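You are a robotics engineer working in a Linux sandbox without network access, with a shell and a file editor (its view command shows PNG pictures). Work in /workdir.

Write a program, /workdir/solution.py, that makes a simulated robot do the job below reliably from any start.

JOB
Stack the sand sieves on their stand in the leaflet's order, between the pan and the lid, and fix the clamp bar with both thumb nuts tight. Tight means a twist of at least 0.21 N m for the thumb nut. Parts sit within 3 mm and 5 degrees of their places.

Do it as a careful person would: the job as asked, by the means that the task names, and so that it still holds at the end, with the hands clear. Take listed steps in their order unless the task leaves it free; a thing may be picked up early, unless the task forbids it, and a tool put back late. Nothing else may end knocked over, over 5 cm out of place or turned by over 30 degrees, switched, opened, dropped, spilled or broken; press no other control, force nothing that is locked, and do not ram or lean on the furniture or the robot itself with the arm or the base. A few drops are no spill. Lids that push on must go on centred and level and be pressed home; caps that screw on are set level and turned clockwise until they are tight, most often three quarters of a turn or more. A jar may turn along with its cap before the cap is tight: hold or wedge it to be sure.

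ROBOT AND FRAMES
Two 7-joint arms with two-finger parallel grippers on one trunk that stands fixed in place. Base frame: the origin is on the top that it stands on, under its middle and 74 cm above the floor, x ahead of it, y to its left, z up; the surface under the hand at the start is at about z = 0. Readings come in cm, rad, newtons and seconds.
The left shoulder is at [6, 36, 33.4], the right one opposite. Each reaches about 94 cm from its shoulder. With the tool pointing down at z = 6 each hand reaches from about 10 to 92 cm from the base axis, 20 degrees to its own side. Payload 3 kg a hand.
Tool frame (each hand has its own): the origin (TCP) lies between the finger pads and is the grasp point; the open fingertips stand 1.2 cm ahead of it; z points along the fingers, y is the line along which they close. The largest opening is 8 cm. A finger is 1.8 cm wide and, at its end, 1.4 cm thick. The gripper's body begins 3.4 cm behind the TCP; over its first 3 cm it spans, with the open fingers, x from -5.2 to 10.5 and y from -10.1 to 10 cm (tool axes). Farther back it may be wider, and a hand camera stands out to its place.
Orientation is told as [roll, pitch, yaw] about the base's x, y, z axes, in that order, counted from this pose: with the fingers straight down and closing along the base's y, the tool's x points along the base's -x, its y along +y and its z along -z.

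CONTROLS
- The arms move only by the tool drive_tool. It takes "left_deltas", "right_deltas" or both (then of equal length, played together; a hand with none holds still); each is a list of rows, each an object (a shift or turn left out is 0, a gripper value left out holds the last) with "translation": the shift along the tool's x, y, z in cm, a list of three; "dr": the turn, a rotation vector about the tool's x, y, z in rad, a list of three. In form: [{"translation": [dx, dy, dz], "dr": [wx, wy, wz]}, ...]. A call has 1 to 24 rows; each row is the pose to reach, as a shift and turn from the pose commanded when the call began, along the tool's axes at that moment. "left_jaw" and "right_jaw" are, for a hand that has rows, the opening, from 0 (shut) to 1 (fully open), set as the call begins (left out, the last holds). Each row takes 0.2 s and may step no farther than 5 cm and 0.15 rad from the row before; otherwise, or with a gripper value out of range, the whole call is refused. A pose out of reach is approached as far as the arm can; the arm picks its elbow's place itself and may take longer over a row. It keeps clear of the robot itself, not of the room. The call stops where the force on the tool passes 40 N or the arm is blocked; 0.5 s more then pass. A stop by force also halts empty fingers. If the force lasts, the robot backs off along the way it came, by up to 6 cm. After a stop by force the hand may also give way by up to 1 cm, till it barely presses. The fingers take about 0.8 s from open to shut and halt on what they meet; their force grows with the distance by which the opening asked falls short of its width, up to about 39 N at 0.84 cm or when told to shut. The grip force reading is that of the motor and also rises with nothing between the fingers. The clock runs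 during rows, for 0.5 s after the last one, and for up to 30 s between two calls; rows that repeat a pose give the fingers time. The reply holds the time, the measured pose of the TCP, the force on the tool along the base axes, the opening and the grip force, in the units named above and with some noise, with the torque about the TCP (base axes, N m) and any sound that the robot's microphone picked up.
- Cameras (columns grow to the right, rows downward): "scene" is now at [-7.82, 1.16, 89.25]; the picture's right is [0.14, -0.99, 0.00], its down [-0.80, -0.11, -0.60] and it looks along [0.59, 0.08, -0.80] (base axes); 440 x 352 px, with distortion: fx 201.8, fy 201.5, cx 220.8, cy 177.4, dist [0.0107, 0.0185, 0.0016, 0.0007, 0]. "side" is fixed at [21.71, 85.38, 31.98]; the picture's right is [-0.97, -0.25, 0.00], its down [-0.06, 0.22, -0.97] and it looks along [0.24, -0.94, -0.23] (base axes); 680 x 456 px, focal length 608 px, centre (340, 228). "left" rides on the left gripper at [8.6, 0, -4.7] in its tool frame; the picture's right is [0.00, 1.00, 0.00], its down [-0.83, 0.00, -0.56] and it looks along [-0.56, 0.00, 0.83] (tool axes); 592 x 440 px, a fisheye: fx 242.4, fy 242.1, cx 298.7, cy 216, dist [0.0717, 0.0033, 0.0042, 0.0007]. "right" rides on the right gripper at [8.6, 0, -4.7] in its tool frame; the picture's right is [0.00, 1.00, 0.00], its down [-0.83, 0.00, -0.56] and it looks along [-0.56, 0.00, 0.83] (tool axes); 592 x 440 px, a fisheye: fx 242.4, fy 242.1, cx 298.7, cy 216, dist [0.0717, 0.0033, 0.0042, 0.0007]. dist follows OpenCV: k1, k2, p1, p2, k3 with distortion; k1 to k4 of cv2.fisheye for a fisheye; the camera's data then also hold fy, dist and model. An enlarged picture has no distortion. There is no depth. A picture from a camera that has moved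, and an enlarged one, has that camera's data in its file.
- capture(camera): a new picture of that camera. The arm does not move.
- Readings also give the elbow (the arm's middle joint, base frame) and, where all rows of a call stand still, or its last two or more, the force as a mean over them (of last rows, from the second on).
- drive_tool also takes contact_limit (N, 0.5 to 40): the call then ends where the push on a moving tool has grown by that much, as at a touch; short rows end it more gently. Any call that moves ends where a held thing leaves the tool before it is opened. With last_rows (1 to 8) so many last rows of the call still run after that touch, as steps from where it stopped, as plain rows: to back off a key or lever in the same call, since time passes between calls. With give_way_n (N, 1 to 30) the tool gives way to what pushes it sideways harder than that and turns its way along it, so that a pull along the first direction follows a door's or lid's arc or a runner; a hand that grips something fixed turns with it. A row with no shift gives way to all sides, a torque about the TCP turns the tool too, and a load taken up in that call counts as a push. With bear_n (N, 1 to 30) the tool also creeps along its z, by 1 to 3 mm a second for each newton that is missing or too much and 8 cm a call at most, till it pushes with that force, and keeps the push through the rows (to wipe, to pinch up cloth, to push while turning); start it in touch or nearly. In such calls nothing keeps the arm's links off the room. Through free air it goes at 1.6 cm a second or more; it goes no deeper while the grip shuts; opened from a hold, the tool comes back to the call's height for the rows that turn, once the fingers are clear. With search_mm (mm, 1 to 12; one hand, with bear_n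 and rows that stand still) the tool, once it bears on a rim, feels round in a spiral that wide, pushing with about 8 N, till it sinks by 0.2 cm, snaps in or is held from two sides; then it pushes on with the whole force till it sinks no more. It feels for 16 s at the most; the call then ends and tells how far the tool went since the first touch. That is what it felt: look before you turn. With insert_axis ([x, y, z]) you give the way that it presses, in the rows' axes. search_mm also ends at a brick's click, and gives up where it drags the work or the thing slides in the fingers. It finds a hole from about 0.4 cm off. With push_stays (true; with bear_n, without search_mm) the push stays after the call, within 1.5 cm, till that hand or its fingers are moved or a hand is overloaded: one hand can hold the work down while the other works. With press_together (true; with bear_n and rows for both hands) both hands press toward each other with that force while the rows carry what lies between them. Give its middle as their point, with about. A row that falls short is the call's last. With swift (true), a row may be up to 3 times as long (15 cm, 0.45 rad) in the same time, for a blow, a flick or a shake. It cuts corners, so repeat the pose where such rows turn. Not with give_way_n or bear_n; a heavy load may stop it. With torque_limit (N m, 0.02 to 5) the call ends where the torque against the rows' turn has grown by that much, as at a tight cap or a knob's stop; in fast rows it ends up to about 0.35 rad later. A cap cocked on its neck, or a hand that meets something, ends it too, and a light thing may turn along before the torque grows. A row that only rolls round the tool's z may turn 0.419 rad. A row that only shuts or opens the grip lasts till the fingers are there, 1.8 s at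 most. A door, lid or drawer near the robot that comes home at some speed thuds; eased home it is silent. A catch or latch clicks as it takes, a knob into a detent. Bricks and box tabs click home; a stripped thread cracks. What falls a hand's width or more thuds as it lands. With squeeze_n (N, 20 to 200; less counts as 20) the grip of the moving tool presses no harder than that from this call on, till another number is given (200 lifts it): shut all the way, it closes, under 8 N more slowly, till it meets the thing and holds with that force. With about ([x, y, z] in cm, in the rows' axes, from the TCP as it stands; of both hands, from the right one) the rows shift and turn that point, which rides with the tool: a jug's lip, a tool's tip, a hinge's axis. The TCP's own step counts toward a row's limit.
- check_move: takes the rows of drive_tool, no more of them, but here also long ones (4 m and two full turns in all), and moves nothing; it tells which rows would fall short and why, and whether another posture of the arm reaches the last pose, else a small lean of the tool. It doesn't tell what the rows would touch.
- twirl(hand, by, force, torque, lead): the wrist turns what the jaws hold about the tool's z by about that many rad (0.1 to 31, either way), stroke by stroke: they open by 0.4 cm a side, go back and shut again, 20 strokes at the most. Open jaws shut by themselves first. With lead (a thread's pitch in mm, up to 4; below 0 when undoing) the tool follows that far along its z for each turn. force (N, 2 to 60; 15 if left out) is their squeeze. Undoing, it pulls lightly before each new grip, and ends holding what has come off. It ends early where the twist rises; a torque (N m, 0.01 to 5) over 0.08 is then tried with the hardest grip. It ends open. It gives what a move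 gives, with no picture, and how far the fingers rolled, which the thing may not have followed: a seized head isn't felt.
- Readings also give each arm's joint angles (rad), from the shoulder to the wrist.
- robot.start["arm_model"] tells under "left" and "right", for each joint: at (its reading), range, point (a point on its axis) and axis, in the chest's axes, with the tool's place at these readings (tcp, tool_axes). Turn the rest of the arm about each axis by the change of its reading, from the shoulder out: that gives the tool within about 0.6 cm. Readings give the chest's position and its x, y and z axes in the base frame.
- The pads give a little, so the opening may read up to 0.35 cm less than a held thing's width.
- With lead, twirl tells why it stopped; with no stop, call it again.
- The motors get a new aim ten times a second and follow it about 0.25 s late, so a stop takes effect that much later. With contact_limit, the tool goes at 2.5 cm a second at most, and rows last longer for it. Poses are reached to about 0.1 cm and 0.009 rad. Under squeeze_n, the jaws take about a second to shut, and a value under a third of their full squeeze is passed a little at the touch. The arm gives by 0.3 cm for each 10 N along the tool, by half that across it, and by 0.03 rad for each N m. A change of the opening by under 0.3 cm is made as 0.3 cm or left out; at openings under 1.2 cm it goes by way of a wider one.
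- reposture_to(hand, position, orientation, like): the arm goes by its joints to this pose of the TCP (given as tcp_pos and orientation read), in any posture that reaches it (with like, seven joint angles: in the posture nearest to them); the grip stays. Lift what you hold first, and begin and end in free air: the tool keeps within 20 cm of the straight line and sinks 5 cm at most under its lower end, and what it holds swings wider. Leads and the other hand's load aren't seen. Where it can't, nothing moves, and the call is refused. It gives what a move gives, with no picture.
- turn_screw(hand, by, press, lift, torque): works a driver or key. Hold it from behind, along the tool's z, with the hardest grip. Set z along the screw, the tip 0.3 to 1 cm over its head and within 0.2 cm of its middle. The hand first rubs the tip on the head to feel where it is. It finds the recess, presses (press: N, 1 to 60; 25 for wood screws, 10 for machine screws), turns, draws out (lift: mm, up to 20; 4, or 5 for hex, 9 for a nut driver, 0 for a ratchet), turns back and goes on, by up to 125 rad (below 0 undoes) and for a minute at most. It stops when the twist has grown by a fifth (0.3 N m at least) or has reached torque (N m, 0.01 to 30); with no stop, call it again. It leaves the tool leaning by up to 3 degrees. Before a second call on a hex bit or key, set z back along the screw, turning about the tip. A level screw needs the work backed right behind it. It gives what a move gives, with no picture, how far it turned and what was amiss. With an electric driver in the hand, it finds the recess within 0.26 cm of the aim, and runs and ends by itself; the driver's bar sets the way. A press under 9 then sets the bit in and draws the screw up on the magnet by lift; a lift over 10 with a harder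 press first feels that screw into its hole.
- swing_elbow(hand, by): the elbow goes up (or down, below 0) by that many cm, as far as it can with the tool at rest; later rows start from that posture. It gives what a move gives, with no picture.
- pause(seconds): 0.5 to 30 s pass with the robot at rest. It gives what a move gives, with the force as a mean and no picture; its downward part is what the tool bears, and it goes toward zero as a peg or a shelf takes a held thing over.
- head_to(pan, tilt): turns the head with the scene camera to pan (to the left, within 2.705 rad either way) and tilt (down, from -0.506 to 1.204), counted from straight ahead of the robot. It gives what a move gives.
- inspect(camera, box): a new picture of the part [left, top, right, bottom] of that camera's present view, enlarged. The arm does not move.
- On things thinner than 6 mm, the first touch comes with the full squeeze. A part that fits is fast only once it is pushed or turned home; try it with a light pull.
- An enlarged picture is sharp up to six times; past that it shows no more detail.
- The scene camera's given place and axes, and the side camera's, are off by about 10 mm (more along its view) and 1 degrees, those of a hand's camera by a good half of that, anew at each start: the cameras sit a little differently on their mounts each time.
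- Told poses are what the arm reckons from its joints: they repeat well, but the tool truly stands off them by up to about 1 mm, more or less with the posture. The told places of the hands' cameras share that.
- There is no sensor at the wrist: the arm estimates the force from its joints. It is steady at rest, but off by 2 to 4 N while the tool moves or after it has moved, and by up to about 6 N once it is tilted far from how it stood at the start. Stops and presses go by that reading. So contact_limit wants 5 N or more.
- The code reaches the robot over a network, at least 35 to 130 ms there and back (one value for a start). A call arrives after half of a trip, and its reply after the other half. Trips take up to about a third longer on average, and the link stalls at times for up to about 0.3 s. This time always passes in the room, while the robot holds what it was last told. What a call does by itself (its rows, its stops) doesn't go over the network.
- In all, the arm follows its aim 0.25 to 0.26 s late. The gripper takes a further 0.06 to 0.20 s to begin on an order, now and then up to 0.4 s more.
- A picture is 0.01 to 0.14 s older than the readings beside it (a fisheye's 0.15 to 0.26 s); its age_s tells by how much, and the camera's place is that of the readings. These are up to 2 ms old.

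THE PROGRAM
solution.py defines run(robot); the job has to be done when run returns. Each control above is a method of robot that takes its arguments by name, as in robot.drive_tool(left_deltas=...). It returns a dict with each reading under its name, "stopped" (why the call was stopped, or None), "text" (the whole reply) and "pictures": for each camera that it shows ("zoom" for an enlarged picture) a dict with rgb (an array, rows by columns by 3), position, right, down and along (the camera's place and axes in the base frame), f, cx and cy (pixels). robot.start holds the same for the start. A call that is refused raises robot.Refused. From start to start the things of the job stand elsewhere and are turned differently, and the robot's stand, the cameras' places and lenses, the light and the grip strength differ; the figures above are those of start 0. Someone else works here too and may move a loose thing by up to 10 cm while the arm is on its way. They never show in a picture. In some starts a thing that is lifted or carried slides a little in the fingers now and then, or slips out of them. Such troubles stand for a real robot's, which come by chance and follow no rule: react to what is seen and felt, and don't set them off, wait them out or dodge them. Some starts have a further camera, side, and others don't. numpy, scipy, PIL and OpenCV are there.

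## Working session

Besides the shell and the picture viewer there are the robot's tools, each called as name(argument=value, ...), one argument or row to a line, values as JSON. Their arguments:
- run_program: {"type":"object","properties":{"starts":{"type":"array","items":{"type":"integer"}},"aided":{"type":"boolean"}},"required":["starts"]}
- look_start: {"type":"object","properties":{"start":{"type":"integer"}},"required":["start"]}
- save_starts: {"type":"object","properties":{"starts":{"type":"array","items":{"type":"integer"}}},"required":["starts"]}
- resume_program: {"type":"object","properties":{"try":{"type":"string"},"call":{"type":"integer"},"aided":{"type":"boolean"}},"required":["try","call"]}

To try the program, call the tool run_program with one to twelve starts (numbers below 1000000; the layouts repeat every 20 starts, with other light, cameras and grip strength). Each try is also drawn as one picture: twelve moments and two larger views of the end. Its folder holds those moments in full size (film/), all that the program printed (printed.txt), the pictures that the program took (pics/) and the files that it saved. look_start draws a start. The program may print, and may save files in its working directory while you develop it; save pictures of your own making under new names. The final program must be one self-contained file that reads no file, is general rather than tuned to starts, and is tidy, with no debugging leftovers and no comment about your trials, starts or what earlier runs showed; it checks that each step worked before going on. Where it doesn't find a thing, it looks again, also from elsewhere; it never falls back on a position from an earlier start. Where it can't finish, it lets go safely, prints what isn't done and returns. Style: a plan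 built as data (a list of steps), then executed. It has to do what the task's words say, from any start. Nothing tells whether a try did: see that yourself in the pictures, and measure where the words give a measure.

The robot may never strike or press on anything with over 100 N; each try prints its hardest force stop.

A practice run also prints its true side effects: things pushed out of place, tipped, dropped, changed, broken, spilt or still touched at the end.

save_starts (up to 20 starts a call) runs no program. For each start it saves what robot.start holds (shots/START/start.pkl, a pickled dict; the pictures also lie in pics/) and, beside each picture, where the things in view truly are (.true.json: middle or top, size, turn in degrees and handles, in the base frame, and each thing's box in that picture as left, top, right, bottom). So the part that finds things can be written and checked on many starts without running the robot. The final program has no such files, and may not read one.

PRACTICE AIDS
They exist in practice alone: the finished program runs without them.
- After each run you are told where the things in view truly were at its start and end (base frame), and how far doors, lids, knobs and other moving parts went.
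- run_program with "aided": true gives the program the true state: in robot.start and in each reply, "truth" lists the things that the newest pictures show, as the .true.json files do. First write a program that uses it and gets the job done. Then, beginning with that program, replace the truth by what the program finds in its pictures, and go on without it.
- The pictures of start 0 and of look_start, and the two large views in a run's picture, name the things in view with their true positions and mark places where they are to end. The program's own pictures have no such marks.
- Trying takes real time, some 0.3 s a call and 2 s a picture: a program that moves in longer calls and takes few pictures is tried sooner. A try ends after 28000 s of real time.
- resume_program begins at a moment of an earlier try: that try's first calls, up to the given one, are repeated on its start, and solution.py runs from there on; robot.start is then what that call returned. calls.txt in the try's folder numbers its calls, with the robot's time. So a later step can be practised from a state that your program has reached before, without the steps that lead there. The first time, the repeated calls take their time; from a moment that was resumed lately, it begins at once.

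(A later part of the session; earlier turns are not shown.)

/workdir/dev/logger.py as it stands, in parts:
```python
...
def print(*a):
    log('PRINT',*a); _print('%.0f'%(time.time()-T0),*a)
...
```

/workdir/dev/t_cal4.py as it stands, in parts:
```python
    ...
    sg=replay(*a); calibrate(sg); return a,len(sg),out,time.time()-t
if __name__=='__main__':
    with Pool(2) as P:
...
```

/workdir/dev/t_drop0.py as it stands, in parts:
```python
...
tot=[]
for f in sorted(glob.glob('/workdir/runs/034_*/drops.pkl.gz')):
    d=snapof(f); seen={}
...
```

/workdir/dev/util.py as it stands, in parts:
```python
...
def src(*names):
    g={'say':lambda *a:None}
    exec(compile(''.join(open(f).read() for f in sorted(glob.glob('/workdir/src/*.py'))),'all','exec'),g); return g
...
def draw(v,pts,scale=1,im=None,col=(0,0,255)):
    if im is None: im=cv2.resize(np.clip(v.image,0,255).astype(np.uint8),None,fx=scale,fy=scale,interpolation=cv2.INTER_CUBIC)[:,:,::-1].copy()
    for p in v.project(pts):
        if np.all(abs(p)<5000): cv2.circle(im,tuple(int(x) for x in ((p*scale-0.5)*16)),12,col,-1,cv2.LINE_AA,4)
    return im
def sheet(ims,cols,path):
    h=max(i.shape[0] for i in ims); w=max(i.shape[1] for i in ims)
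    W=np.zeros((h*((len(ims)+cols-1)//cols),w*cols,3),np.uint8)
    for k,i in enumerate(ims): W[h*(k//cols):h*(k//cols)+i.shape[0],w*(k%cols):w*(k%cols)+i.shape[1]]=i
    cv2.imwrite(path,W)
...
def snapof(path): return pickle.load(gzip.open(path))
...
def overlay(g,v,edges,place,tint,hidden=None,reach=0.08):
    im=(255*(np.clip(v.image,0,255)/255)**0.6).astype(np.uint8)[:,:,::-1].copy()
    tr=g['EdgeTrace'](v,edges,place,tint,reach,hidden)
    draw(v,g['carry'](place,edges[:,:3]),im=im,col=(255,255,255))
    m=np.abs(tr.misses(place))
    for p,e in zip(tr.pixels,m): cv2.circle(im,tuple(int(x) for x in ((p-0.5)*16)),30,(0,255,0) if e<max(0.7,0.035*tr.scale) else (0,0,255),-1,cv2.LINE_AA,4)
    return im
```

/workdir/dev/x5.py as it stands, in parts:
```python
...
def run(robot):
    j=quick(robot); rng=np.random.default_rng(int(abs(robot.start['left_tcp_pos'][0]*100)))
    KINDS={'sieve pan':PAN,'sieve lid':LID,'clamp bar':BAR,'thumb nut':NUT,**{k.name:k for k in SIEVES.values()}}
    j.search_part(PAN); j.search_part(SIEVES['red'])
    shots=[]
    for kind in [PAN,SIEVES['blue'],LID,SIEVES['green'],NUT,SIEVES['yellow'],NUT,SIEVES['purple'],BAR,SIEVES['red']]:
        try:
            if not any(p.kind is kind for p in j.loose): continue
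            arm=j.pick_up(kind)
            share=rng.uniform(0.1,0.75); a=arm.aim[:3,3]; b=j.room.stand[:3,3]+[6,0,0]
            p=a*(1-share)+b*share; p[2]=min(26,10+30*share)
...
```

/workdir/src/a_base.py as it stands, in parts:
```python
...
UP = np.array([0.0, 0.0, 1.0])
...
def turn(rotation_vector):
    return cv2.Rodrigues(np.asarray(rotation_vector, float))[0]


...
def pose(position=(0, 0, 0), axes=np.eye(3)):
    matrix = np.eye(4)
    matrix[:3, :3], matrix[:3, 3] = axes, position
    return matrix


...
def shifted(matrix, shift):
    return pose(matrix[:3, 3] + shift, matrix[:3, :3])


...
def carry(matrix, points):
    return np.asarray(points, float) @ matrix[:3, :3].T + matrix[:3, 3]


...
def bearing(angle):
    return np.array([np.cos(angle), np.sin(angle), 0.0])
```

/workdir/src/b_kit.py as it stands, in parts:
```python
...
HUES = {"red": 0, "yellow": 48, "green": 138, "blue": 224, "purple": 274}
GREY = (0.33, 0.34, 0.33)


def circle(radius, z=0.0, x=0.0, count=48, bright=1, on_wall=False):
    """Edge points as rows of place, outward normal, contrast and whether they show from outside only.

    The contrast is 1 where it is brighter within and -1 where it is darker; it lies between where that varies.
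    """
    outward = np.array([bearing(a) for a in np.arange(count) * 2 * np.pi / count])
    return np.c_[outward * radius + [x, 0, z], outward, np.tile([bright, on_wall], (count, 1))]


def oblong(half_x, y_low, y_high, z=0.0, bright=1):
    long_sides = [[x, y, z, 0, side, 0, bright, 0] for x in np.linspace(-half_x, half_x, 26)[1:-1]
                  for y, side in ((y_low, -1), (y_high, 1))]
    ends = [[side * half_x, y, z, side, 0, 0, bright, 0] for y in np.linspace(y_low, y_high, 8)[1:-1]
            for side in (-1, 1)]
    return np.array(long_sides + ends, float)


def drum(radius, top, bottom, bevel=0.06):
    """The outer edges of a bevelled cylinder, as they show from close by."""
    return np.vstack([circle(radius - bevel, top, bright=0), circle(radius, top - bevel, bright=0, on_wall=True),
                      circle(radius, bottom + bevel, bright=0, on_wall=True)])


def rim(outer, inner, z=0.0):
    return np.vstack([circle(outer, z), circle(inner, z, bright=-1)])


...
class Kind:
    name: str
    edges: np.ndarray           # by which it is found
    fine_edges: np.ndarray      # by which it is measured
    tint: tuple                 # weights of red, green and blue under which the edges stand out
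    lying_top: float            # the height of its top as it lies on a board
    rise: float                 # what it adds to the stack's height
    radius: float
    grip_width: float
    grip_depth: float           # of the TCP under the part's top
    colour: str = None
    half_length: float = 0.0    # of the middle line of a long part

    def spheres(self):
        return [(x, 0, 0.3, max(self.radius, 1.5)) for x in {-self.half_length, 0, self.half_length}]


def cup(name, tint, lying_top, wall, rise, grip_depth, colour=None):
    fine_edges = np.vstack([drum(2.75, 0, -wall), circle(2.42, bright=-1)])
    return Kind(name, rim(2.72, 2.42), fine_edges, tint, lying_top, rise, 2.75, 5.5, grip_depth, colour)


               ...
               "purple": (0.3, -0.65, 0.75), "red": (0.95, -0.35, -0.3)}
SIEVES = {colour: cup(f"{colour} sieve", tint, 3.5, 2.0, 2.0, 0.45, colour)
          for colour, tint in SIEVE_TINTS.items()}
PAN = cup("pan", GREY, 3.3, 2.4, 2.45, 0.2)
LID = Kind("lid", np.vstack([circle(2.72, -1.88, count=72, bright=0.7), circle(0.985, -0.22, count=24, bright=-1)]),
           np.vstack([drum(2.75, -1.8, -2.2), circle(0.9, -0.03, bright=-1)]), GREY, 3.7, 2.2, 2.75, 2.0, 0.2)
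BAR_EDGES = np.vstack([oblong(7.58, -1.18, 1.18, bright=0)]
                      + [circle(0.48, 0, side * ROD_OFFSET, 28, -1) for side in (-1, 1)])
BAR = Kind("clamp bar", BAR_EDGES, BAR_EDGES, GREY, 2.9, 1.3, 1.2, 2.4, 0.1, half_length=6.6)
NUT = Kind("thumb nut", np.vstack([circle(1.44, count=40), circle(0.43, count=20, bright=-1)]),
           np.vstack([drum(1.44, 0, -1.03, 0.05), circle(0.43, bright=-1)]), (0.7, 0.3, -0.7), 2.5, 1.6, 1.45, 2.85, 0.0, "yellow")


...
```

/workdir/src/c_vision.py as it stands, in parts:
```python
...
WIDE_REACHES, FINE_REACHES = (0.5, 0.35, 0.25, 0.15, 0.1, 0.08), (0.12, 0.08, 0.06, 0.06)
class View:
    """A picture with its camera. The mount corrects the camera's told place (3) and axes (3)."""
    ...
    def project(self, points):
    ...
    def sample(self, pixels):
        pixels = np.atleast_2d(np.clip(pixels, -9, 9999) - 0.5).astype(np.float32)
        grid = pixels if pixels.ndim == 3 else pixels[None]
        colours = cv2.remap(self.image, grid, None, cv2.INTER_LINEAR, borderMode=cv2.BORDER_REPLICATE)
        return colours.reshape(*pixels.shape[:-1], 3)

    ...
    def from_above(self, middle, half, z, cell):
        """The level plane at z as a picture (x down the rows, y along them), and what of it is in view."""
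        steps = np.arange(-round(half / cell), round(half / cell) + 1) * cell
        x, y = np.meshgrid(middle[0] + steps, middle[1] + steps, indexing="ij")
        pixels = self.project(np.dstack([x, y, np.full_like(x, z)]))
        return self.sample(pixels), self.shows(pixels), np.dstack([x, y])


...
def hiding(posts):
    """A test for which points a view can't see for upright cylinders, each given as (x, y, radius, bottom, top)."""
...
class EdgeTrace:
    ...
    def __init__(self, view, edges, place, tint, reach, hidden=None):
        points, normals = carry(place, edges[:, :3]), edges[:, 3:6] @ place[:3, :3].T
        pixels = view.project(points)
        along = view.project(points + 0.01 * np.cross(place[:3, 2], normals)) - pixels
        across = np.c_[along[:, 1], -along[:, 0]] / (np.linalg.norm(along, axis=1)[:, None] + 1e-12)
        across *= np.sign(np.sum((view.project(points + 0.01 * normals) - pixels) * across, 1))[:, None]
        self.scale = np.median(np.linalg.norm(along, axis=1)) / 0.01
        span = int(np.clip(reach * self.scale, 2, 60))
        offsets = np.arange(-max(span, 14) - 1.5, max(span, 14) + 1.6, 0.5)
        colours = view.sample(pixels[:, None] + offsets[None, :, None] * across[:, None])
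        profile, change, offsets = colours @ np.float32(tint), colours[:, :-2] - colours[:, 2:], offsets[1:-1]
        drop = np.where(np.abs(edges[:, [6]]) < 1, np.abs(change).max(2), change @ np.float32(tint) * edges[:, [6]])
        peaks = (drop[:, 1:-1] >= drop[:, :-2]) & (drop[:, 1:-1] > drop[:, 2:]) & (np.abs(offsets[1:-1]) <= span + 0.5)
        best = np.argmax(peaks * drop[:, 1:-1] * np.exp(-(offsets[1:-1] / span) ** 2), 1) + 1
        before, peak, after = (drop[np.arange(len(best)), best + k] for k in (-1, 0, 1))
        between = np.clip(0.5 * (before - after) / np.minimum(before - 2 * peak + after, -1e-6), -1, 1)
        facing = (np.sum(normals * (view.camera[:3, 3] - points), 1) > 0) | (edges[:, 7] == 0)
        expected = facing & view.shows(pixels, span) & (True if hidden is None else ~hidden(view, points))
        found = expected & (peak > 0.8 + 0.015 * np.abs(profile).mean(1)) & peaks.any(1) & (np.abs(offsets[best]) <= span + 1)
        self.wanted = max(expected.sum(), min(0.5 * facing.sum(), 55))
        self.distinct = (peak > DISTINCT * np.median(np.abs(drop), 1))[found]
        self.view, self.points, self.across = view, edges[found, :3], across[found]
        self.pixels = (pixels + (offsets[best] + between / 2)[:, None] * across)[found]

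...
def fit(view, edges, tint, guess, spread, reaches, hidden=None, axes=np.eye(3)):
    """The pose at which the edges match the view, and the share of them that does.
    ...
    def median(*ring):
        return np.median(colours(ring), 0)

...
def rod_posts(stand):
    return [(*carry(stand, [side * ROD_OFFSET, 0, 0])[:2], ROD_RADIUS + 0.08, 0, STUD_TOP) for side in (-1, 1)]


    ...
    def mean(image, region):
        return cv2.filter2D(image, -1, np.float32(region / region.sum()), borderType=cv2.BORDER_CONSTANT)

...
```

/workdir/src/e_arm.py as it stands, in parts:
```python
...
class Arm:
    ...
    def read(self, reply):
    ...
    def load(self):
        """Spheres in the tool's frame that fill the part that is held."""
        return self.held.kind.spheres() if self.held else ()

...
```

View /workdir/view/m.png

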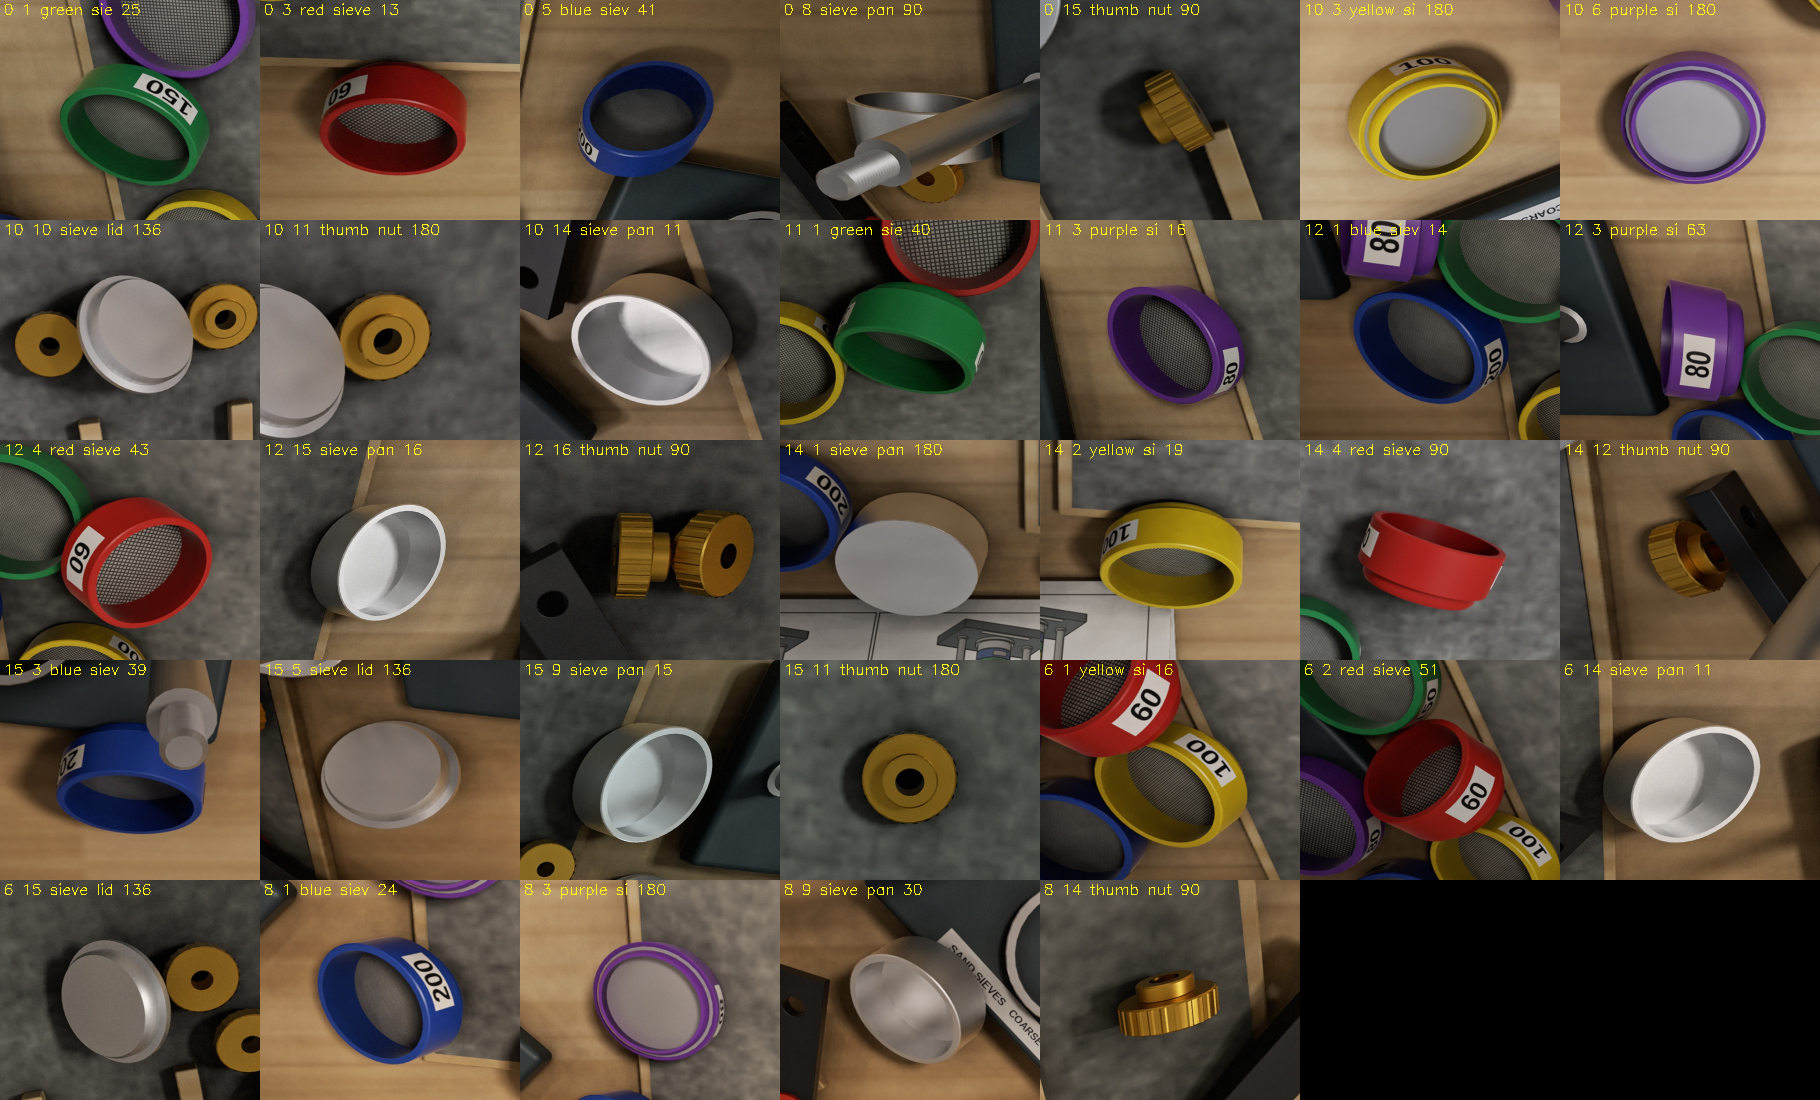

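```bash
cd /workdir && cp -r src dev/src_b4 && python3 - <<'E'
import re
def sub(path,a,b):
    s=open(path).read(); assert s.count(a)==1,(path,a,s.count(a)); open(path,'w').write(s.replace(a,b))
K='src/b_kit.py'
sub(K,'''GREY = (0.33, 0.34, 0.33)


def circle(radius, z=0.0, x=0.0, count=48, bright=1, on_wall=False):
    """Edge points as rows of place, outward normal, contrast and whether they show from outside only.
''','''GREY = (0.33, 0.34, 0.33)
ON_FACE, ROUND_WALL, UP_WALL = range(3)     # how an edge runs; one round a wall shows from outside only


def circle(radius, z=0.0, x=0.0, count=48, bright=1, course=ON_FACE):
    """Edge points as rows of place, outward normal, contrast and course.
''')
sub(K,"np.tile([bright, on_wall], (count, 1))","np.tile([bright, course], (count, 1))")
sub(K,"bright, 0] for x in","bright, ON_FACE] for x in")
sub(K,"bright, 0] for y in","bright, ON_FACE] for y in")
sub(K,'''    return np.vstack([circle(radius - bevel, top, bright=0), circle(radius, top - bevel, bright=0, on_wall=True),
                      circle(radius, bottom + bevel, bright=0, on_wall=True)])''','''    return np.vstack([circle(radius - bevel, top, bright=0)]
                     + [circle(radius, z, bright=0, course=ROUND_WALL) for z in (top - bevel, bottom + bevel)])''')
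sub(K,'''    colour: str = None
''','''    tubes: list = ()            # that make up a round part, the widest first: outer and inner radius, top, bottom
    colour: str = None
''')
sub(K,'''def cup(name, tint, lying_top, wall, rise, grip_depth, colour=None):
    fine_edges = np.vstack([drum(2.75, 0, -wall), circle(2.42, bright=-1)])
    return Kind(name, rim(2.72, 2.42), fine_edges, tint, lying_top, rise, 2.75, 5.5, grip_depth, colour)
''','''def cup(name, tint, lying_top, wall, rise, grip_depth, bottom, colour=None):
    fine_edges = np.vstack([drum(2.75, 0, -wall), circle(2.42, bright=-1)])
    tubes = [(2.75, 2.42, 0, -wall), *bottom]
    return Kind(name, rim(2.72, 2.42), fine_edges, tint, lying_top, rise, 2.75, 5.5, grip_depth, tubes, colour)
''')
sub(K,"3.5, 2.0, 2.0, 0.45, colour)","3.5, 2.0, 2.0, 0.45, [(2.42, 0, -1.85, -2), (2.37, 2.1, -2, -2.6)], colour)")
sub(K,"2.45, 0.2)","2.45, 0.2, [(2.42, 0, -2.1, -2.4)])")
sub(K,"GREY, 3.7, 2.2, 2.75, 2.0, 0.2)","GREY, 3.7, 2.2, 2.75, 2.0, 0.2,\n           [(2.75, 0, -1.8, -2.2), (1.0, 0, 0, -1.8), (2.37, 0, -2.2, -2.8)])")
sub(K,'''(0.7, 0.3, -0.7), 2.5, 1.6, 1.45, 2.85, 0.0, "yellow")''','''(0.7, 0.3, -0.7), 2.5, 1.6, 1.45, 2.85, 0.0,
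           [(1.44, 0.43, 0, -1.03), (0.78, 0.43, -1.03, -1.6)], "yellow")''')
V='src/c_vision.py'
sub(V,"        along = view.project(points + 0.01 * np.cross(place[:3, 2], normals)) - pixels\n","        along = view.project(points + 0.01 * tangents(edges) @ place[:3, :3].T) - pixels\n")
sub(V,"| (edges[:, 7] == 0)","| (edges[:, 7] != ROUND_WALL)")
sub(K,'''def oblong(''','''def tangents(edges):
    return np.where(edges[:, [7]] == UP_WALL, UP, np.cross(UP, edges[:, 3:6]))


def oblong(''')
E
cat > dev/tumb.py <<'E'
ATTITUDES = [turn(UP * 2.39996 * k) @ turn([0, np.arccos(1 - (2 * k + 1) / 300), 0]) for k in range(300)]


def shown_edges(view, kind, place):
    """The edges of a round part that it doesn't hide from the view itself, in any attitude."""
    eye, rows = carry(np.linalg.inv(place), view.camera[:3, 3]), []
    spacing = kind.radius / 8
    for outer, inner, top, bottom in kind.tubes:
        if outer > kind.tubes[0][1] or outer < kind.tubes[0][1]:
            rows += [circle(outer - 0.02, z, count=int(6.3 * outer / spacing), bright=0) for z in (top - 0.02, bottom + 0.02)]
            for side in (-1, 1) if np.hypot(*eye[:2]) > outer else ():
                outward = bearing(np.arctan2(eye[1], eye[0]) + side * np.arccos(outer / np.hypot(*eye[:2])))
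                rows += [[*(outer * outward + z * UP), *outward, 0, UP_WALL] for z in np.arange(bottom + spacing / 2, top, spacing)]
        else:
            rows += [circle(outer, top, count=int(6.3 * outer / spacing), bright=0)]
        if inner:
            rows += [circle(inner, z, count=int(6.3 * inner / spacing), bright=0) for z in (top, bottom)]
    edges = np.vstack(rows)
    sight = eye - edges[:, :3]
    rays = edges[:, None, :3] + np.arange(0.1, 2.2 * kind.radius, 0.1)[:, None] * (sight / np.linalg.norm(eye))[:, None]
    out, z = np.hypot(rays[..., 0], rays[..., 1]), rays[..., 2]
    hidden = [(out < outer - 0.04) & (out > inner) & (z < top - 0.03) & (z > bottom + 0.03) for outer, inner, top, bottom in kind.tubes]
    return edges[~np.any(hidden, (0, 2))]


def spot_tumbled(view, kind, middle, half, count):
    """The best matches of a round part in any attitude, with its middle in a level square: (score, pose), best first."""
    cell, margin, eye = kind.radius / 18, 36, view.camera[:3, 3]
    colours, shown, places = view.from_above(middle, half + margin * cell, middle[2], cell)
    slopes = np.tensordot([1, 1j], np.gradient(cv2.GaussianBlur(colours, (0, 0), 0.7), axis=(0, 1)), 1)
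    grain = shown * np.sum(slopes ** 2, 2) / (np.sum(np.abs(slopes) ** 2, 2) + 3 * (0.7 + 0.025 * colours.mean(2)) ** 2)
    grain = np.fft.fft2(grain)
    poses, scores = [pose(middle, axes) @ pose(UP * kind.height() / 2) for axes in ATTITUDES], []
    for place in poses:
        edges = shown_edges(view, kind, place)
        sights = [carry(place, edges[:, :3] + k * tangents(edges)) - eye for k in (0, 0.01)]
        here, there = ((eye - middle + s * (middle[2] - eye[2]) / s[:, [2]])[:, :2] for s in sights)
        across = (there - here) @ [1j, -1]
        kernel = np.zeros(grain.shape, complex)
        np.add.at(kernel, tuple(np.round(here / cell).astype(int).T % np.c_[[grain.shape[0], grain.shape[1]]]), across ** 2 / np.abs(across))
        scores.append(np.fft.ifft2(grain * np.fft.fft2(kernel).conj()).real[margin:-margin, margin:-margin] / np.abs(across).sum() ** 0.7 )
    scores, places = np.array(scores).reshape(len(poses), -1), places[margin:-margin, margin:-margin].reshape(-1, 2)
    return [(scores[k].max(), shifted(poses[k], [*(places[scores[k].argmax()] - middle[:2]), 0])) for k in np.argsort(-scores.max(1))[:count]]
Kind.height=lambda s:-min(t[3] for t in s.tubes)
E
cat > dev/t_drop1.py <<'E'
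from util import *
from multiprocessing import Pool
g=src(); exec(open('tumb.py').read(),g); globals().update({k:v for k,v in g.items() if not k.startswith('__')})
KINDS={'sieve pan':PAN,'sieve lid':LID,'clamp bar':BAR,'thumb nut':NUT,**{k.name:k for k in SIEVES.values()}}
cases=[]
for f in sorted(glob.glob('/workdir/runs/034_*/drops.pkl.gz')):
    d=snapof(f)
    for k,s in enumerate(d['shots']):
        if s['name']: cases.append((f.split('/')[3][9:],k,s,d['stand']))
def one(i):
    cv2.setNumThreads(1)
    run,k,s,stand=cases[i]; t=s['truth'][0]; kind=KINDS[t['name']]; v=View(s['pic'],s['mount']); t0=time.time()
    c=np.array(t['centre']); mid=v.camera[:3,3]+(c-v.camera[:3,3])*(2.4-v.camera[2,3])/(c[2]-v.camera[2,3])
    ms=spot_tumbled(v,kind,mid+[0.3,-0.4,0],1.5,12); t1=time.time(); fits=[]
    for sc,p in ms:
        for reaches in (WIDE_REACHES[1:],FINE_REACHES):
            e=shown_edges(v,kind,p); p,a=fit(v,e,kind.tint,p,np.array([1,1,1,0.2,0.2,0.2]),reaches,hiding(rod_posts(stand)))
        fits.append((len(e)*(a-0.4),a,p,e,sc))
    _,a,p,e,sc=max(fits,key=lambda f:f[0])
    err=carry(p,[0,0,-kind.height()/2])-c; tilt=np.degrees(np.arccos(p[2,2]))
    im=cv2.resize(overlay(g,v,e,p,kind.tint),(380,320),interpolation=cv2.INTER_AREA)
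    cv2.putText(im,'%s %d %d/%d a%.2f'%(run,k,t['tilt'],tilt,a),(3,14),0,0.5,(0,255,255),1)
    return run,k,t['name'],t['tilt'],tilt,err,a,sc,t1-t0,time.time()-t1,im
if __name__=='__main__':
    R=Pool(8).map(one,range(len(cases)))
    bad=[r for r in R if abs(r[3]-r[4])>6 or np.linalg.norm(r[5])>0.6 or r[6]<0.6]
    for r in bad: print(r[0],r[1],r[2],r[3],'%.0f'%r[4],r[5],'a%.2f s%.2f'%r[6:8])
    print(len(bad),len(R),np.mean([r[8] for r in R]),np.mean([r[9] for r in R]), np.percentile([r[6] for r in R],[5,25,50,75]),np.median([np.abs(r[5]) for r in R],0))
    sheet([r[-1] for r in bad[:20]],5,'/workdir/view/m.png')
    pickle.dump(R,open('res.pkl','wb'))
E
nproc; cd dev && OMP_NUM_THREADS=1 OPENBLAS_NUM_THREADS=1 python3 t_drop1.py
```

```text
2
0 1 green sieve 25 33 [-0.06  0.16  0.38] a0.37 s0.84
0 2 yellow sieve 0 180 [0.01 0.07 0.79] a0.56 s1.11
0 3 red sieve 13 13 [0.01 0.13 0.1 ] a0.57 s0.86
0 6 green sieve 25 161 [ 0.24 -0.2   0.41] a0.44 s1.08
0 8 sieve pan 90 82 [ 1.67 -2.05 -1.42] a0.25 s0.52
0 11 thumb nut 0 31 [ 0.91 -1.55 -2.38] a0.74 s0.48
0 15 thumb nut 90 94 [ 0.31  0.07 -0.89] a0.73 s0.60
0 18 thumb nut 90 91 [0.16 0.15 0.77] a0.88 s0.67
10 1 blue sieve 0 177 [-0.11  0.01  0.73] a0.42 s1.12
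10 3 yellow sieve 180 180 [0.07 0.08 0.18] a0.54 s1.06
10 5 yellow sieve 180 179 [-0.08 -0.07  0.53] a0.55 s1.02
10 6 purple sieve 180 176 [-0.23  0.02  0.7 ] a0.51 s1.03
10 10 sieve lid 136 135 [-0.07 -0.03  0.23] a0.53 s0.82
10 11 thumb nut 180 170 [-0.11  0.    0.09] a0.68 s0.84
10 12 thumb nut 0 12 [ 0.05 -0.01  0.46] a0.97 s0.76
10 14 sieve pan 11 169 [0.09 0.02 0.06] a0.88 s0.88
10 15 sieve lid 136 134 [0.15 0.08 0.19] a0.44 s0.67
10 16 thumb nut 180 161 [0.61 0.03 1.95] a0.63 s0.76
10 18 sieve pan 11 162 [-0.06 -0.02  0.35] a0.81 s1.02
10 19 yellow sieve 180 174 [-0.2  -0.01  0.08] a0.40 s1.00
10 20 purple sieve 180 165 [-0.47 -0.27  0.86] a0.47 s1.06
11 2 yellow sieve 0 180 [-0.22  0.02  0.74] a0.55 s1.11
11 5 blue sieve 0 161 [-0.05 -0.14  1.03] a0.41 s1.07
11 6 green sieve 40 139 [ 0.35 -0.14  0.39] a0.42 s0.96
11 9 red sieve 0 2 [-0.02  0.05  0.09] a0.54 s0.87
11 11 blue sieve 0 180 [-0.14 -0.04  0.8 ] a0.50 s0.96
11 16 thumb nut 0 18 [ 0.16 -0.15 -0.12] a0.93 s0.85
11 18 thumb nut 0 16 [-0.1  -0.02  0.26] a0.93 s0.81
11 20 blue sieve 0 180 [-0.09 -0.04  0.7 ] a0.53 s1.01
12 2 yellow sieve 0 180 [-0.09 -0.02  0.7 ] a0.52 s1.07
12 4 red sieve 43 38 [ 0.26 -0.26 -0.7 ] a0.49 s0.94
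12 6 blue sieve 14 166 [ 0.04 -0.16  0.75] a0.54 s1.04
12 7 purple sieve 63 110 [-1.46 -2.13 -0.56] a0.64 s0.82
12 10 blue sieve 14 158 [-0.3  -0.36  1.28] a0.53 s0.94
12 16 thumb nut 90 95 [ 0.25  0.09 -1.23] a0.85 s0.54
12 19 sieve pan 16 164 [ 0.03 -0.14  0.11] a0.74 s0.87
12 20 thumb nut 90 87 [ 0.14 -0.14  0.59] a0.80 s0.51
12 23 sieve pan 16 155 [-0.12 -0.18  0.3 ] a0.82 s1.00
14 3 purple sieve 3 17 [ 0.34 -0.51 -0.32] a0.47 s1.06
14 6 purple sieve 3 14 [-0.13  0.02  0.69] a0.53 s1.01
14 7 red sieve 90 90 [0.15 0.01 0.18] a0.57 s0.75
14 9 sieve pan 180 178 [-0.75 -0.41  1.27] a0.35 s0.62
14 11 purple sieve 3 177 [-0.04 -0.01  0.8 ] a0.47 s1.00
14 20 thumb nut 90 105 [-0.66  0.9  -1.36] a0.59 s0.65
15 4 red sieve 0 179 [-0.04 -0.11  0.78] a0.47 s1.05
15 5 sieve lid 136 136 [-0.12  0.06  0.23] a0.54 s0.79
15 10 sieve lid 136 137 [-0.08 -0.18  0.08] a0.57 s0.74
15 11 thumb nut 180 177 [-0.1  -0.04  0.74] a0.80 s0.85
15 13 sieve pan 15 164 [ 0.12 -0.07  0.05] a0.82 s0.94
15 14 sieve lid 136 134 [ 0.18 -0.34  0.19] a0.27 s0.63
15 15 thumb nut 180 161 [0.63 0.21 1.94] a0.68 s0.74
15 17 sieve pan 15 156 [ 0.09 -0.22  0.09] a0.91 s0.77
15 19 purple sieve 0 161 [-0.03 -0.11  0.91] a0.46 s1.05
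15 20 sieve lid 136 136 [-0.02 -0.05  0.17] a0.59 s0.81
6 1 yellow sieve 16 164 [ 0.29 -0.32  0.23] a0.39 s0.78
6 5 purple sieve 0 26 [-0.25 -0.77 -0.26] a0.31 s0.98
6 8 blue sieve 0 180 [-0.07 -0.06  0.8 ] a0.53 s1.03
6 9 yellow sieve 16 165 [ 0.04 -0.21  0.65] a0.41 s0.85
6 15 sieve lid 136 134 [-0.13 -0.07  0.24] a0.54 s0.70
6 16 thumb nut 0 15 [0.16 0.06 0.04] a0.92 s0.78
6 19 sieve lid 136 135 [ 0.07 -0.07  0.19] a0.48 s0.60
6 21 sieve pan 11 169 [-0.05 -0.03  0.26] a0.79 s0.97
6 22 purple sieve 0 22 [ 0.66  0.73 -0.8 ] a0.36 s0.97
8 2 yellow sieve 0 16 [0.12 0.11 0.7 ] a0.53 s1.08
8 3 purple sieve 180 179 [-0.1   0.1   0.49] a0.45 s0.97
8 6 yellow sieve 0 161 [ 0.03 -0.08  0.9 ] a0.46 s1.13
8 7 purple sieve 180 179 [0.14 0.02 0.37] a0.56 s1.09
8 9 sieve pan 30 155 [-0.1   0.02  0.05] a0.45 s0.61
8 16 thumb nut 90 91 [ 0.24 -0.05  0.57] a0.76 s0.70
8 19 sieve pan 30 151 [-0.17 -0.09  0.16] a0.89 s0.72
8 20 thumb nut 90 90 [ 0.04 -0.35 -0.86] a0.77 s0.64
71 110 3.4654076901349153 2.038149777325717 [0.38 0.53 0.67 0.79] [0.09 0.07 0.24]
```

View /workdir/view/m.png

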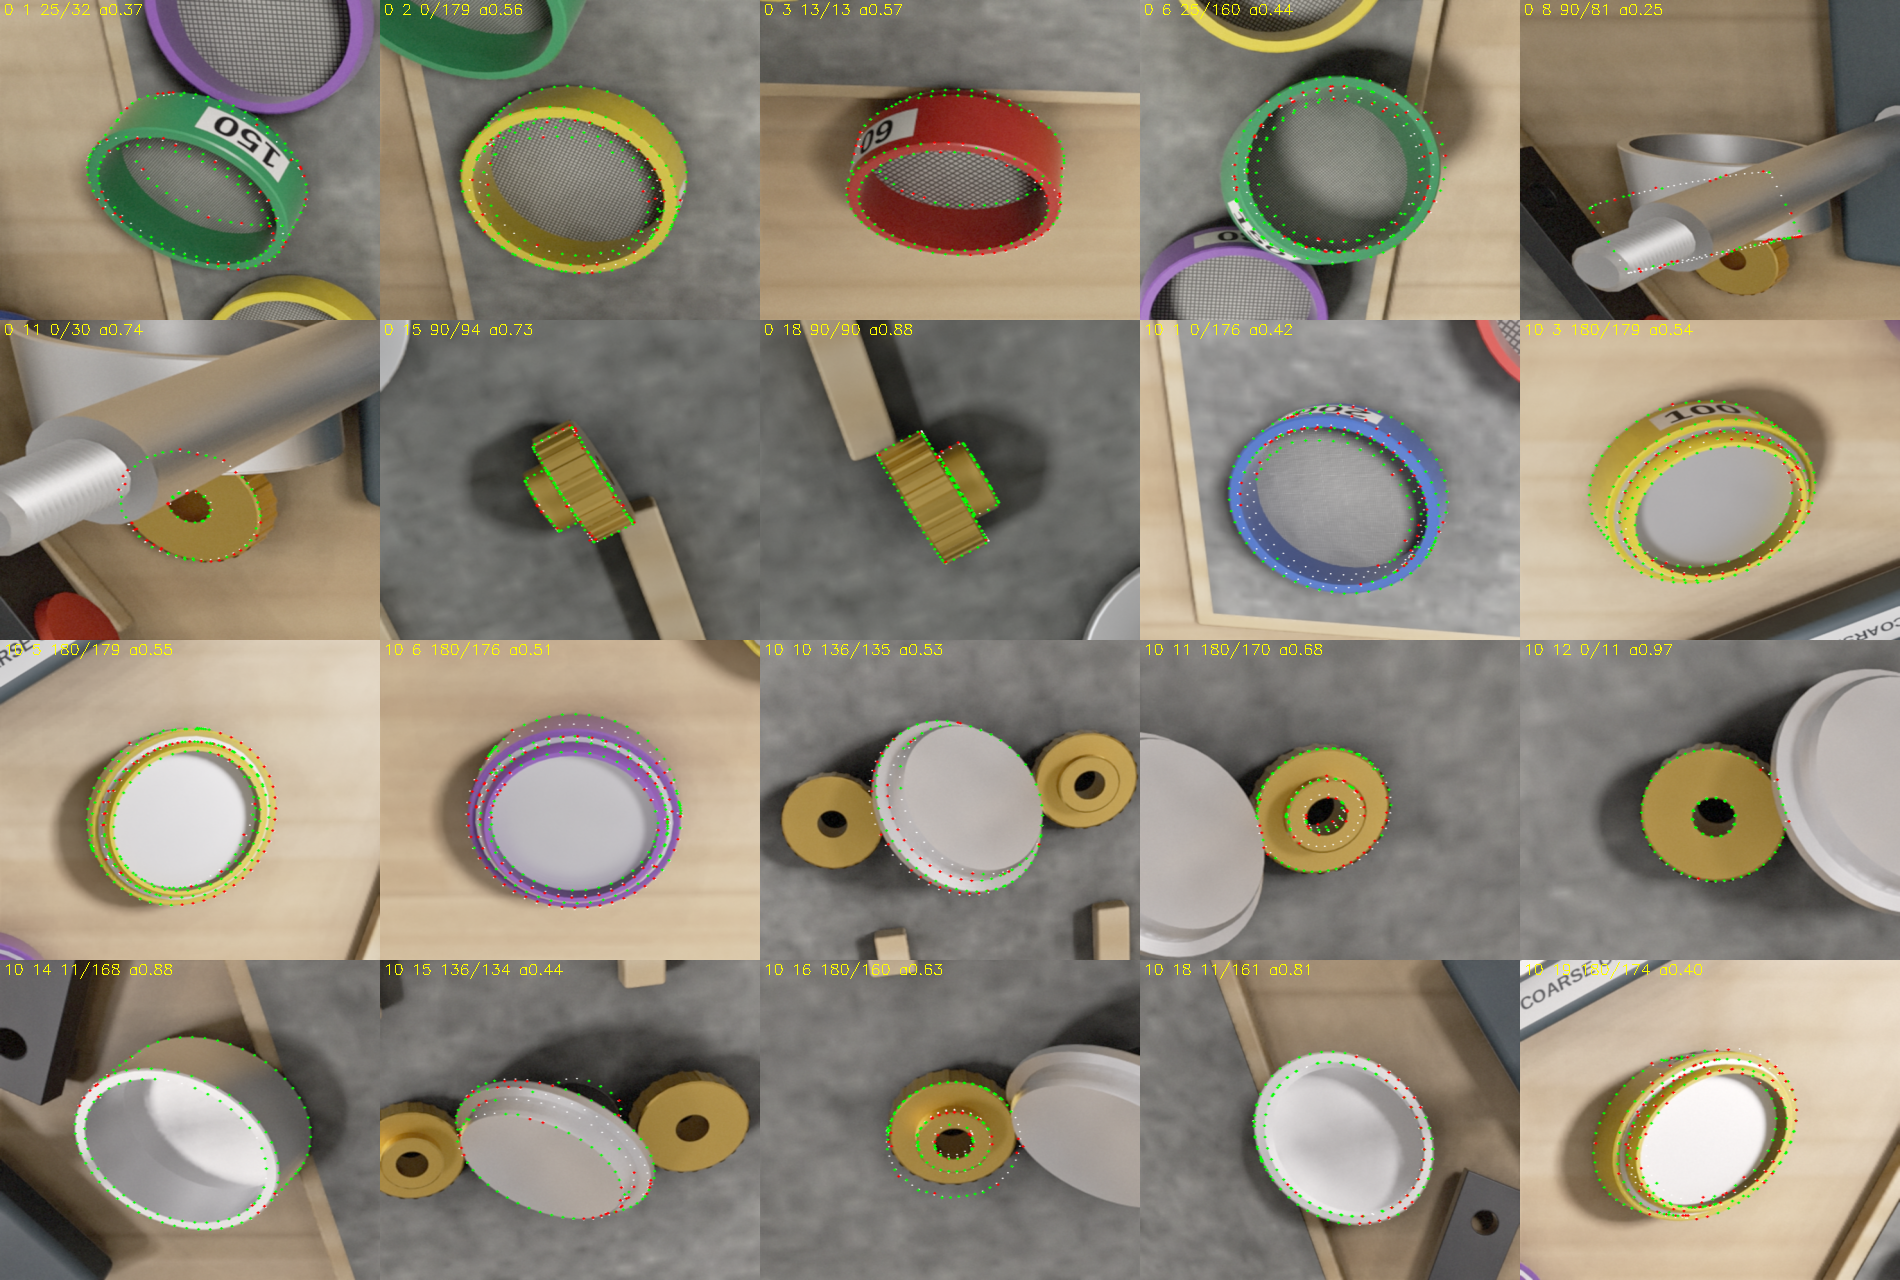

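```bash
cd /workdir && python3 - <<'E'
def sub(path,a,b):
    s=open(path).read(); assert s.count(a)==1,(path,a,s.count(a)); open(path,'w').write(s.replace(a,b))
K='src/b_kit.py'
sub(K,"    tubes: list = ()            # that make up a round part, the widest first: outer and inner radius, top, bottom\n","    profile: list = ()          # the corners of a round part's section, as radius and height, from its top down\n")
sub(K,"    tubes = [(2.75, 2.42, 0, -wall), *bottom]\n","    profile = [(0, 0.2 - wall), (2.42, 0.2 - wall), (2.42, 0), (2.75, 0), (2.75, -wall), *foot, (0, -wall)]\n")
sub(K,"grip_depth, bottom, colour=None","grip_depth, foot=(), colour=None")
sub(K,"grip_depth, tubes, colour)","grip_depth, profile, colour)")
sub(K,"[(2.42, 0, -1.85, -2), (2.37, 2.1, -2, -2.6)]","SPIGOT")
sub(K,"SIEVES = {","SPIGOT = [(2.37, -2), (2.37, -2.6), (2.1, -2.6), (2.1, -2)]\nSIEVES = {")
sub(K,"2.45, 0.2, [(2.42, 0, -2.1, -2.4)])","2.45, 0.2)")
sub(K,"[(2.75, 0, -1.8, -2.2), (1.0, 0, 0, -1.8), (2.37, 0, -2.2, -2.8)]","[(0, 0), (1, 0), (1, -1.8), (2.75, -1.8), (2.75, -2.2), (2.37, -2.2), (2.37, -2.8), (0, -2.8)]")
sub(K,"[(1.44, 0.43, 0, -1.03), (0.78, 0.43, -1.03, -1.6)]","[(0.43, 0), (1.44, 0), (1.44, -1.03), (0.78, -1.03), (0.78, -1.6), (0.43, -1.6)]")
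E
cat > dev/tumb.py <<'E'
ATTITUDES = [turn(UP * 2.39996 * k) @ turn([0, np.arccos(1 - (2 * k + 1) / 300), 0]) for k in range(300)]
LAM=0.25

def shown_edges(view, kind, place):
    """The edges of a round part that it doesn't hide from the view itself, in any attitude."""
    eye, spacing = carry(np.linalg.inv(place), view.camera[:3, 3]), kind.radius / 8
    rows = [circle(radius, z, count=int(2 * np.pi * radius / spacing), bright=0) for radius, z in kind.profile if radius]
    for (radius, top), (_, bottom) in zip(kind.profile, kind.profile[1:]):
        for side in (-1, 1) if top > bottom and np.hypot(*eye[:2]) > radius else ():
            outward = bearing(np.arctan2(eye[1], eye[0]) + side * np.arccos(radius / np.hypot(*eye[:2])))
            rows += [[*(radius * outward + z * UP), *outward, 0, UP_WALL] for z in np.arange(bottom + spacing / 2, top, spacing)]
    edges = np.vstack(rows)
    section = cv2.fillPoly(np.zeros((700, 700), np.uint8), [np.int32(np.array(kind.profile) * [50, -50] + 100)], 1)
    section = cv2.erode(section, np.ones((3, 3)))
    rays = edges[:, None, :3] + np.arange(0.05, 2.2 * kind.radius, 0.1)[:, None] * (eye - edges[:, None, :3]) / np.linalg.norm(eye)
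    depth, out = np.clip(np.int32([100.5 - 50 * rays[..., 2], 101.5 + 50 * np.hypot(rays[..., 0], rays[..., 1])]), 0, 699)
    return edges[~section[depth, out].any(1)]


def spot_tumbled(view, kind, middle, half, count):
    """The best matches of a round part in any attitude, with its middle in a level square: (score, pose), best first."""
    cell, margin, eye = kind.radius / 18, 36, view.camera[:3, 3]
    colours, shown, places = view.from_above(middle, half + margin * cell, middle[2], cell)
    slopes = np.tensordot([1, 1j], np.gradient(cv2.GaussianBlur(colours, (0, 0), 0.7), axis=(0, 1)), 1)
    grain = shown * np.sum(slopes ** 2, 2) / (np.sum(np.abs(slopes) ** 2, 2) + 3 * (0.7 + 0.025 * colours.mean(2)) ** 2)
    grain = np.float32(np.dstack([grain.real, grain.imag]))
    poses, scores = [pose(middle, axes) @ pose(UP * kind.height() / 2) for axes in ATTITUDES], []
    for place in poses:
        edges = shown_edges(view, kind, place)
        sights = [carry(place, edges[:, :3] + k * tangents(edges)) - eye for k in (0, 0.01)]
        here, there = ((eye - middle + s * (middle[2] - eye[2]) / s[:, [2]])[:, :2] for s in sights)
        across = (there - here) @ [100j, -100]
        kernel = np.zeros((2 * margin + 1, 2 * margin + 1, 2), np.float32)
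        w = across ** 2 / np.abs(across)
        np.add.at(kernel, tuple(np.clip(np.round(here / cell).astype(int).T + margin, 0, 2 * margin)), np.c_[w.real, w.imag])
        scores.append((cv2.matchTemplate(grain, kernel, cv2.TM_CCORR) - LAM * np.abs(across).sum()) / 100)
    scores, places = np.array(scores).reshape(len(poses), -1), places[margin:-margin, margin:-margin].reshape(-1, 2)
    return [(scores[k].max(), shifted(poses[k], [*(places[scores[k].argmax()] - middle[:2]), 0])) for k in np.argsort(-scores.max(1))[:count]]
Kind.height=lambda s:-min(t[1] for t in s.profile)
E
cat > dev/t_prof.py <<'E'
from t_drop1 import *
def two(i):
    cv2.setNumThreads(1)
    run,k,s,stand=cases[i]; t=s['truth'][0]; kind=KINDS[t['name']]; v=View(s['pic'],s['mount'])
    c=np.array(t['centre']); best=None
    for az in np.radians(np.arange(0,360,15)) if 3<t['tilt']<177 else [0]:
        p=pose(c,turn(UP*az)@turn([0,np.radians(t['tilt']),0]))@pose(UP*kind.height()/2)
        for reaches in ((0.2,0.12,0.08),):
            e=shown_edges(v,kind,p); p,a=fit(v,e,kind.tint,p,np.array([.1,.1,.05,0.02,0.02,0.1]),reaches,hiding(rod_posts(stand)))
        if best is None or a>best[0]: best=(a,p)
    return best
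if __name__=='__main__':
    R=Pool(2).map(two,range(len(cases))); pickle.dump(R,open('trueposes.pkl','wb'))
    print(np.percentile([r[0] for r in R],[5,25,50,75]))
    ims=[]
    for group in ([*SIEVES.values()],[PAN],[LID],[NUT]):
        kind=group[0]; row=[]
        for (r,z) in kind.profile:
            if not r: continue
            acc=np.zeros((31,31)); n=0
            for (run,k,s,stand),(a,p) in zip(cases,R):
                if KINDS[s['name']] not in group or a<0.35: continue
                v=View(s['pic'],s['mount']); e=shown_edges(v,kind,p); e=e[(np.abs(e[:,2]-z)<1e-6)&(np.abs(np.hypot(e[:,0],e[:,1])-r)<1e-6)&(e[:,7]==0)]
                if len(e)<5: continue
                dz,dr=np.mgrid[0.3:-0.301:-0.02,-0.3:0.301:0.02]
                P=e[:,None,:3]+dr.reshape(1,-1,1)*e[:,None,3:6]+dz.reshape(1,-1,1)*UP
                px=v.project(carry(p,P)); al=v.project(carry(p,P+0.01*tangents(e)[:,None]))-px; ac=np.dstack([al[...,1],-al[...,0]]); ac/=np.linalg.norm(ac,axis=2,keepdims=True)
                d=np.abs(v.sample(px+ac)-v.sample(px-ac)).max(2); d=d/(d.mean(1,keepdims=True)+2)
                acc+=d.sum(0).reshape(31,31); n+=len(e)
            if n:
                acc/=n; i,j=np.unravel_index(acc.argmax(),acc.shape); print(kind.name,(r,z),n,'-> r %.2f z %.2f  %.1f'%(r-0.3+0.02*j,z+0.3-0.02*i,acc.max()))
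E
cd dev && OMP_NUM_THREADS=1 OPENBLAS_NUM_THREADS=1 python3 t_prof.py
```

```text
[0.39 0.57 0.67 0.78]
blue sieve (2.42, -1.8) 790 -> r 2.44 z -1.78  1.6
blue sieve (2.42, 0) 2288 -> r 2.44 z 0.00  3.1
blue sieve (2.75, 0) 2788 -> r 2.45 z 0.00  2.7
blue sieve (2.75, -2.0) 1663 -> r 2.75 z -1.98  2.4
blue sieve (2.37, -2) 176 -> r 2.53 z -2.02  2.3
blue sieve (2.37, -2.6) 684 -> r 2.13 z -2.68  1.6
blue sieve (2.1, -2.6) 304 -> r 2.12 z -2.68  2.7
blue sieve (2.1, -2) 103 -> r 2.14 z -1.98  2.7
pan (2.42, -2.1999999999999997) 187 -> r 2.46 z -2.22  1.6
pan (2.42, 0) 572 -> r 2.72 z -0.06  4.9
pan (2.75, 0) 728 -> r 2.73 z -0.06  3.8
pan (2.75, -2.4) 430 -> r 2.75 z -2.40  3.9
lid (1, 0) 37 -> r 1.02 z -0.20  3.0
lid (1, -1.8) 10 -> r 0.92 z -1.60  1.9
lid (2.75, -1.8) 230 -> r 2.75 z -2.02  2.7
lid (2.75, -2.2) 313 -> r 2.75 z -2.22  3.2
lid (2.37, -2.2) 157 -> r 2.67 z -2.00  2.4
lid (2.37, -2.8) 301 -> r 2.27 z -2.86  2.4
thumb nut (0.43, 0) 182 -> r 0.43 z 0.00  4.9
thumb nut (1.44, 0) 871 -> r 1.44 z 0.00  3.2
thumb nut (1.44, -1.03) 741 -> r 1.44 z -1.01  2.6
thumb nut (0.78, -1.03) 146 -> r 0.84 z -1.05  2.1
thumb nut (0.78, -1.6) 339 -> r 0.80 z -1.60  2.2
thumb nut (0.43, -1.6) 126 -> r 0.43 z -1.64  3.8
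```

```bash
cd /workdir/dev && sed -i 's/(2.37, -2), (2.37, -2.6), (2.1, -2.6), (2.1, -2)/(2.37, -2), (2.37, -2.62), (2.13, -2.62), (2.13, -2)/; s/(0.78, -1.03), (0.78, -1.6)/(0.8, -1.03), (0.8, -1.6)/' ../src/b_kit.py && cat > t_prof2.py <<'E'
from t_drop1 import *
R=pickle.load(open('trueposes.pkl','rb')); ims=[]
for (run,k,s,stand),(a,p) in zip(cases,R):
    if (run,k) in [('10',10),('10',15),('15',14),('6',15),('10',3),('14',7)]:
        kind=KINDS[s['name']]; v=View(s['pic'],s['mount']); e=shown_edges(v,kind,p)
        im=(255*(np.clip(v.image,0,255)/255)**0.7).astype(np.uint8)[:,:,::-1].copy(); im=cv2.resize(im,None,fx=1.6,fy=1.6,interpolation=cv2.INTER_CUBIC)
        draw(v,carry(p,e[:,:3]),1.6,im); c=(v.project(carry(p,[0,0,-1.6]))*1.6).astype(int)
        ims.append(im[max(0,c[1]-300):c[1]+300,max(0,c[0]-320):c[0]+320]); print(run,k,a,s['truth'])
sheet(ims,3,'/workdir/view/m.png')
E
python3 t_prof2.py
```

```text
10 3 0.5 [{'name': 'yellow sieve', 'centre': [32.3, 9.5, 1.3], 'size': [5.5, 5.5, 2.6], 'yaw': 99.0, 'tilt': 180, 'foot_top_z': [0.0, 2.7]}]
10 10 0.6222222222222222 [{'name': 'sieve lid', 'centre': [33.4, -26.8, 2.5], 'size': [5.5, 5.5, 2.8], 'yaw': -83.0, 'tilt': 136, 'foot_top_z': [-1.1, 6.1]}]
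10 15 0.42142857142857143 [{'name': 'sieve lid', 'centre': [33.4, -26.8, 2.5], 'size': [5.5, 5.5, 2.8], 'yaw': -83.0, 'tilt': 136, 'foot_top_z': [-1.1, 6.1]}]
14 7 0.49222797927461137 [{'name': 'red sieve', 'centre': [35.1, 29.9, 3.7], 'size': [5.5, 5.5, 2.6], 'yaw': -110.0, 'tilt': 90, 'foot_top_z': [0.7, 6.6]}]
15 14 0.4460431654676259 [{'name': 'sieve lid', 'centre': [40.2, -12.8, 1.6], 'size': [5.5, 5.5, 2.8], 'yaw': 95.0, 'tilt': 136, 'foot_top_z': [-1.7, 4.9]}]
6 15 0.3656716417910448 [{'name': 'sieve lid', 'centre': [36.7, -27.6, 2.5], 'size': [5.5, 5.5, 2.8], 'yaw': 41.0, 'tilt': 136, 'foot_top_z': [-1.2, 6.2]}]
```

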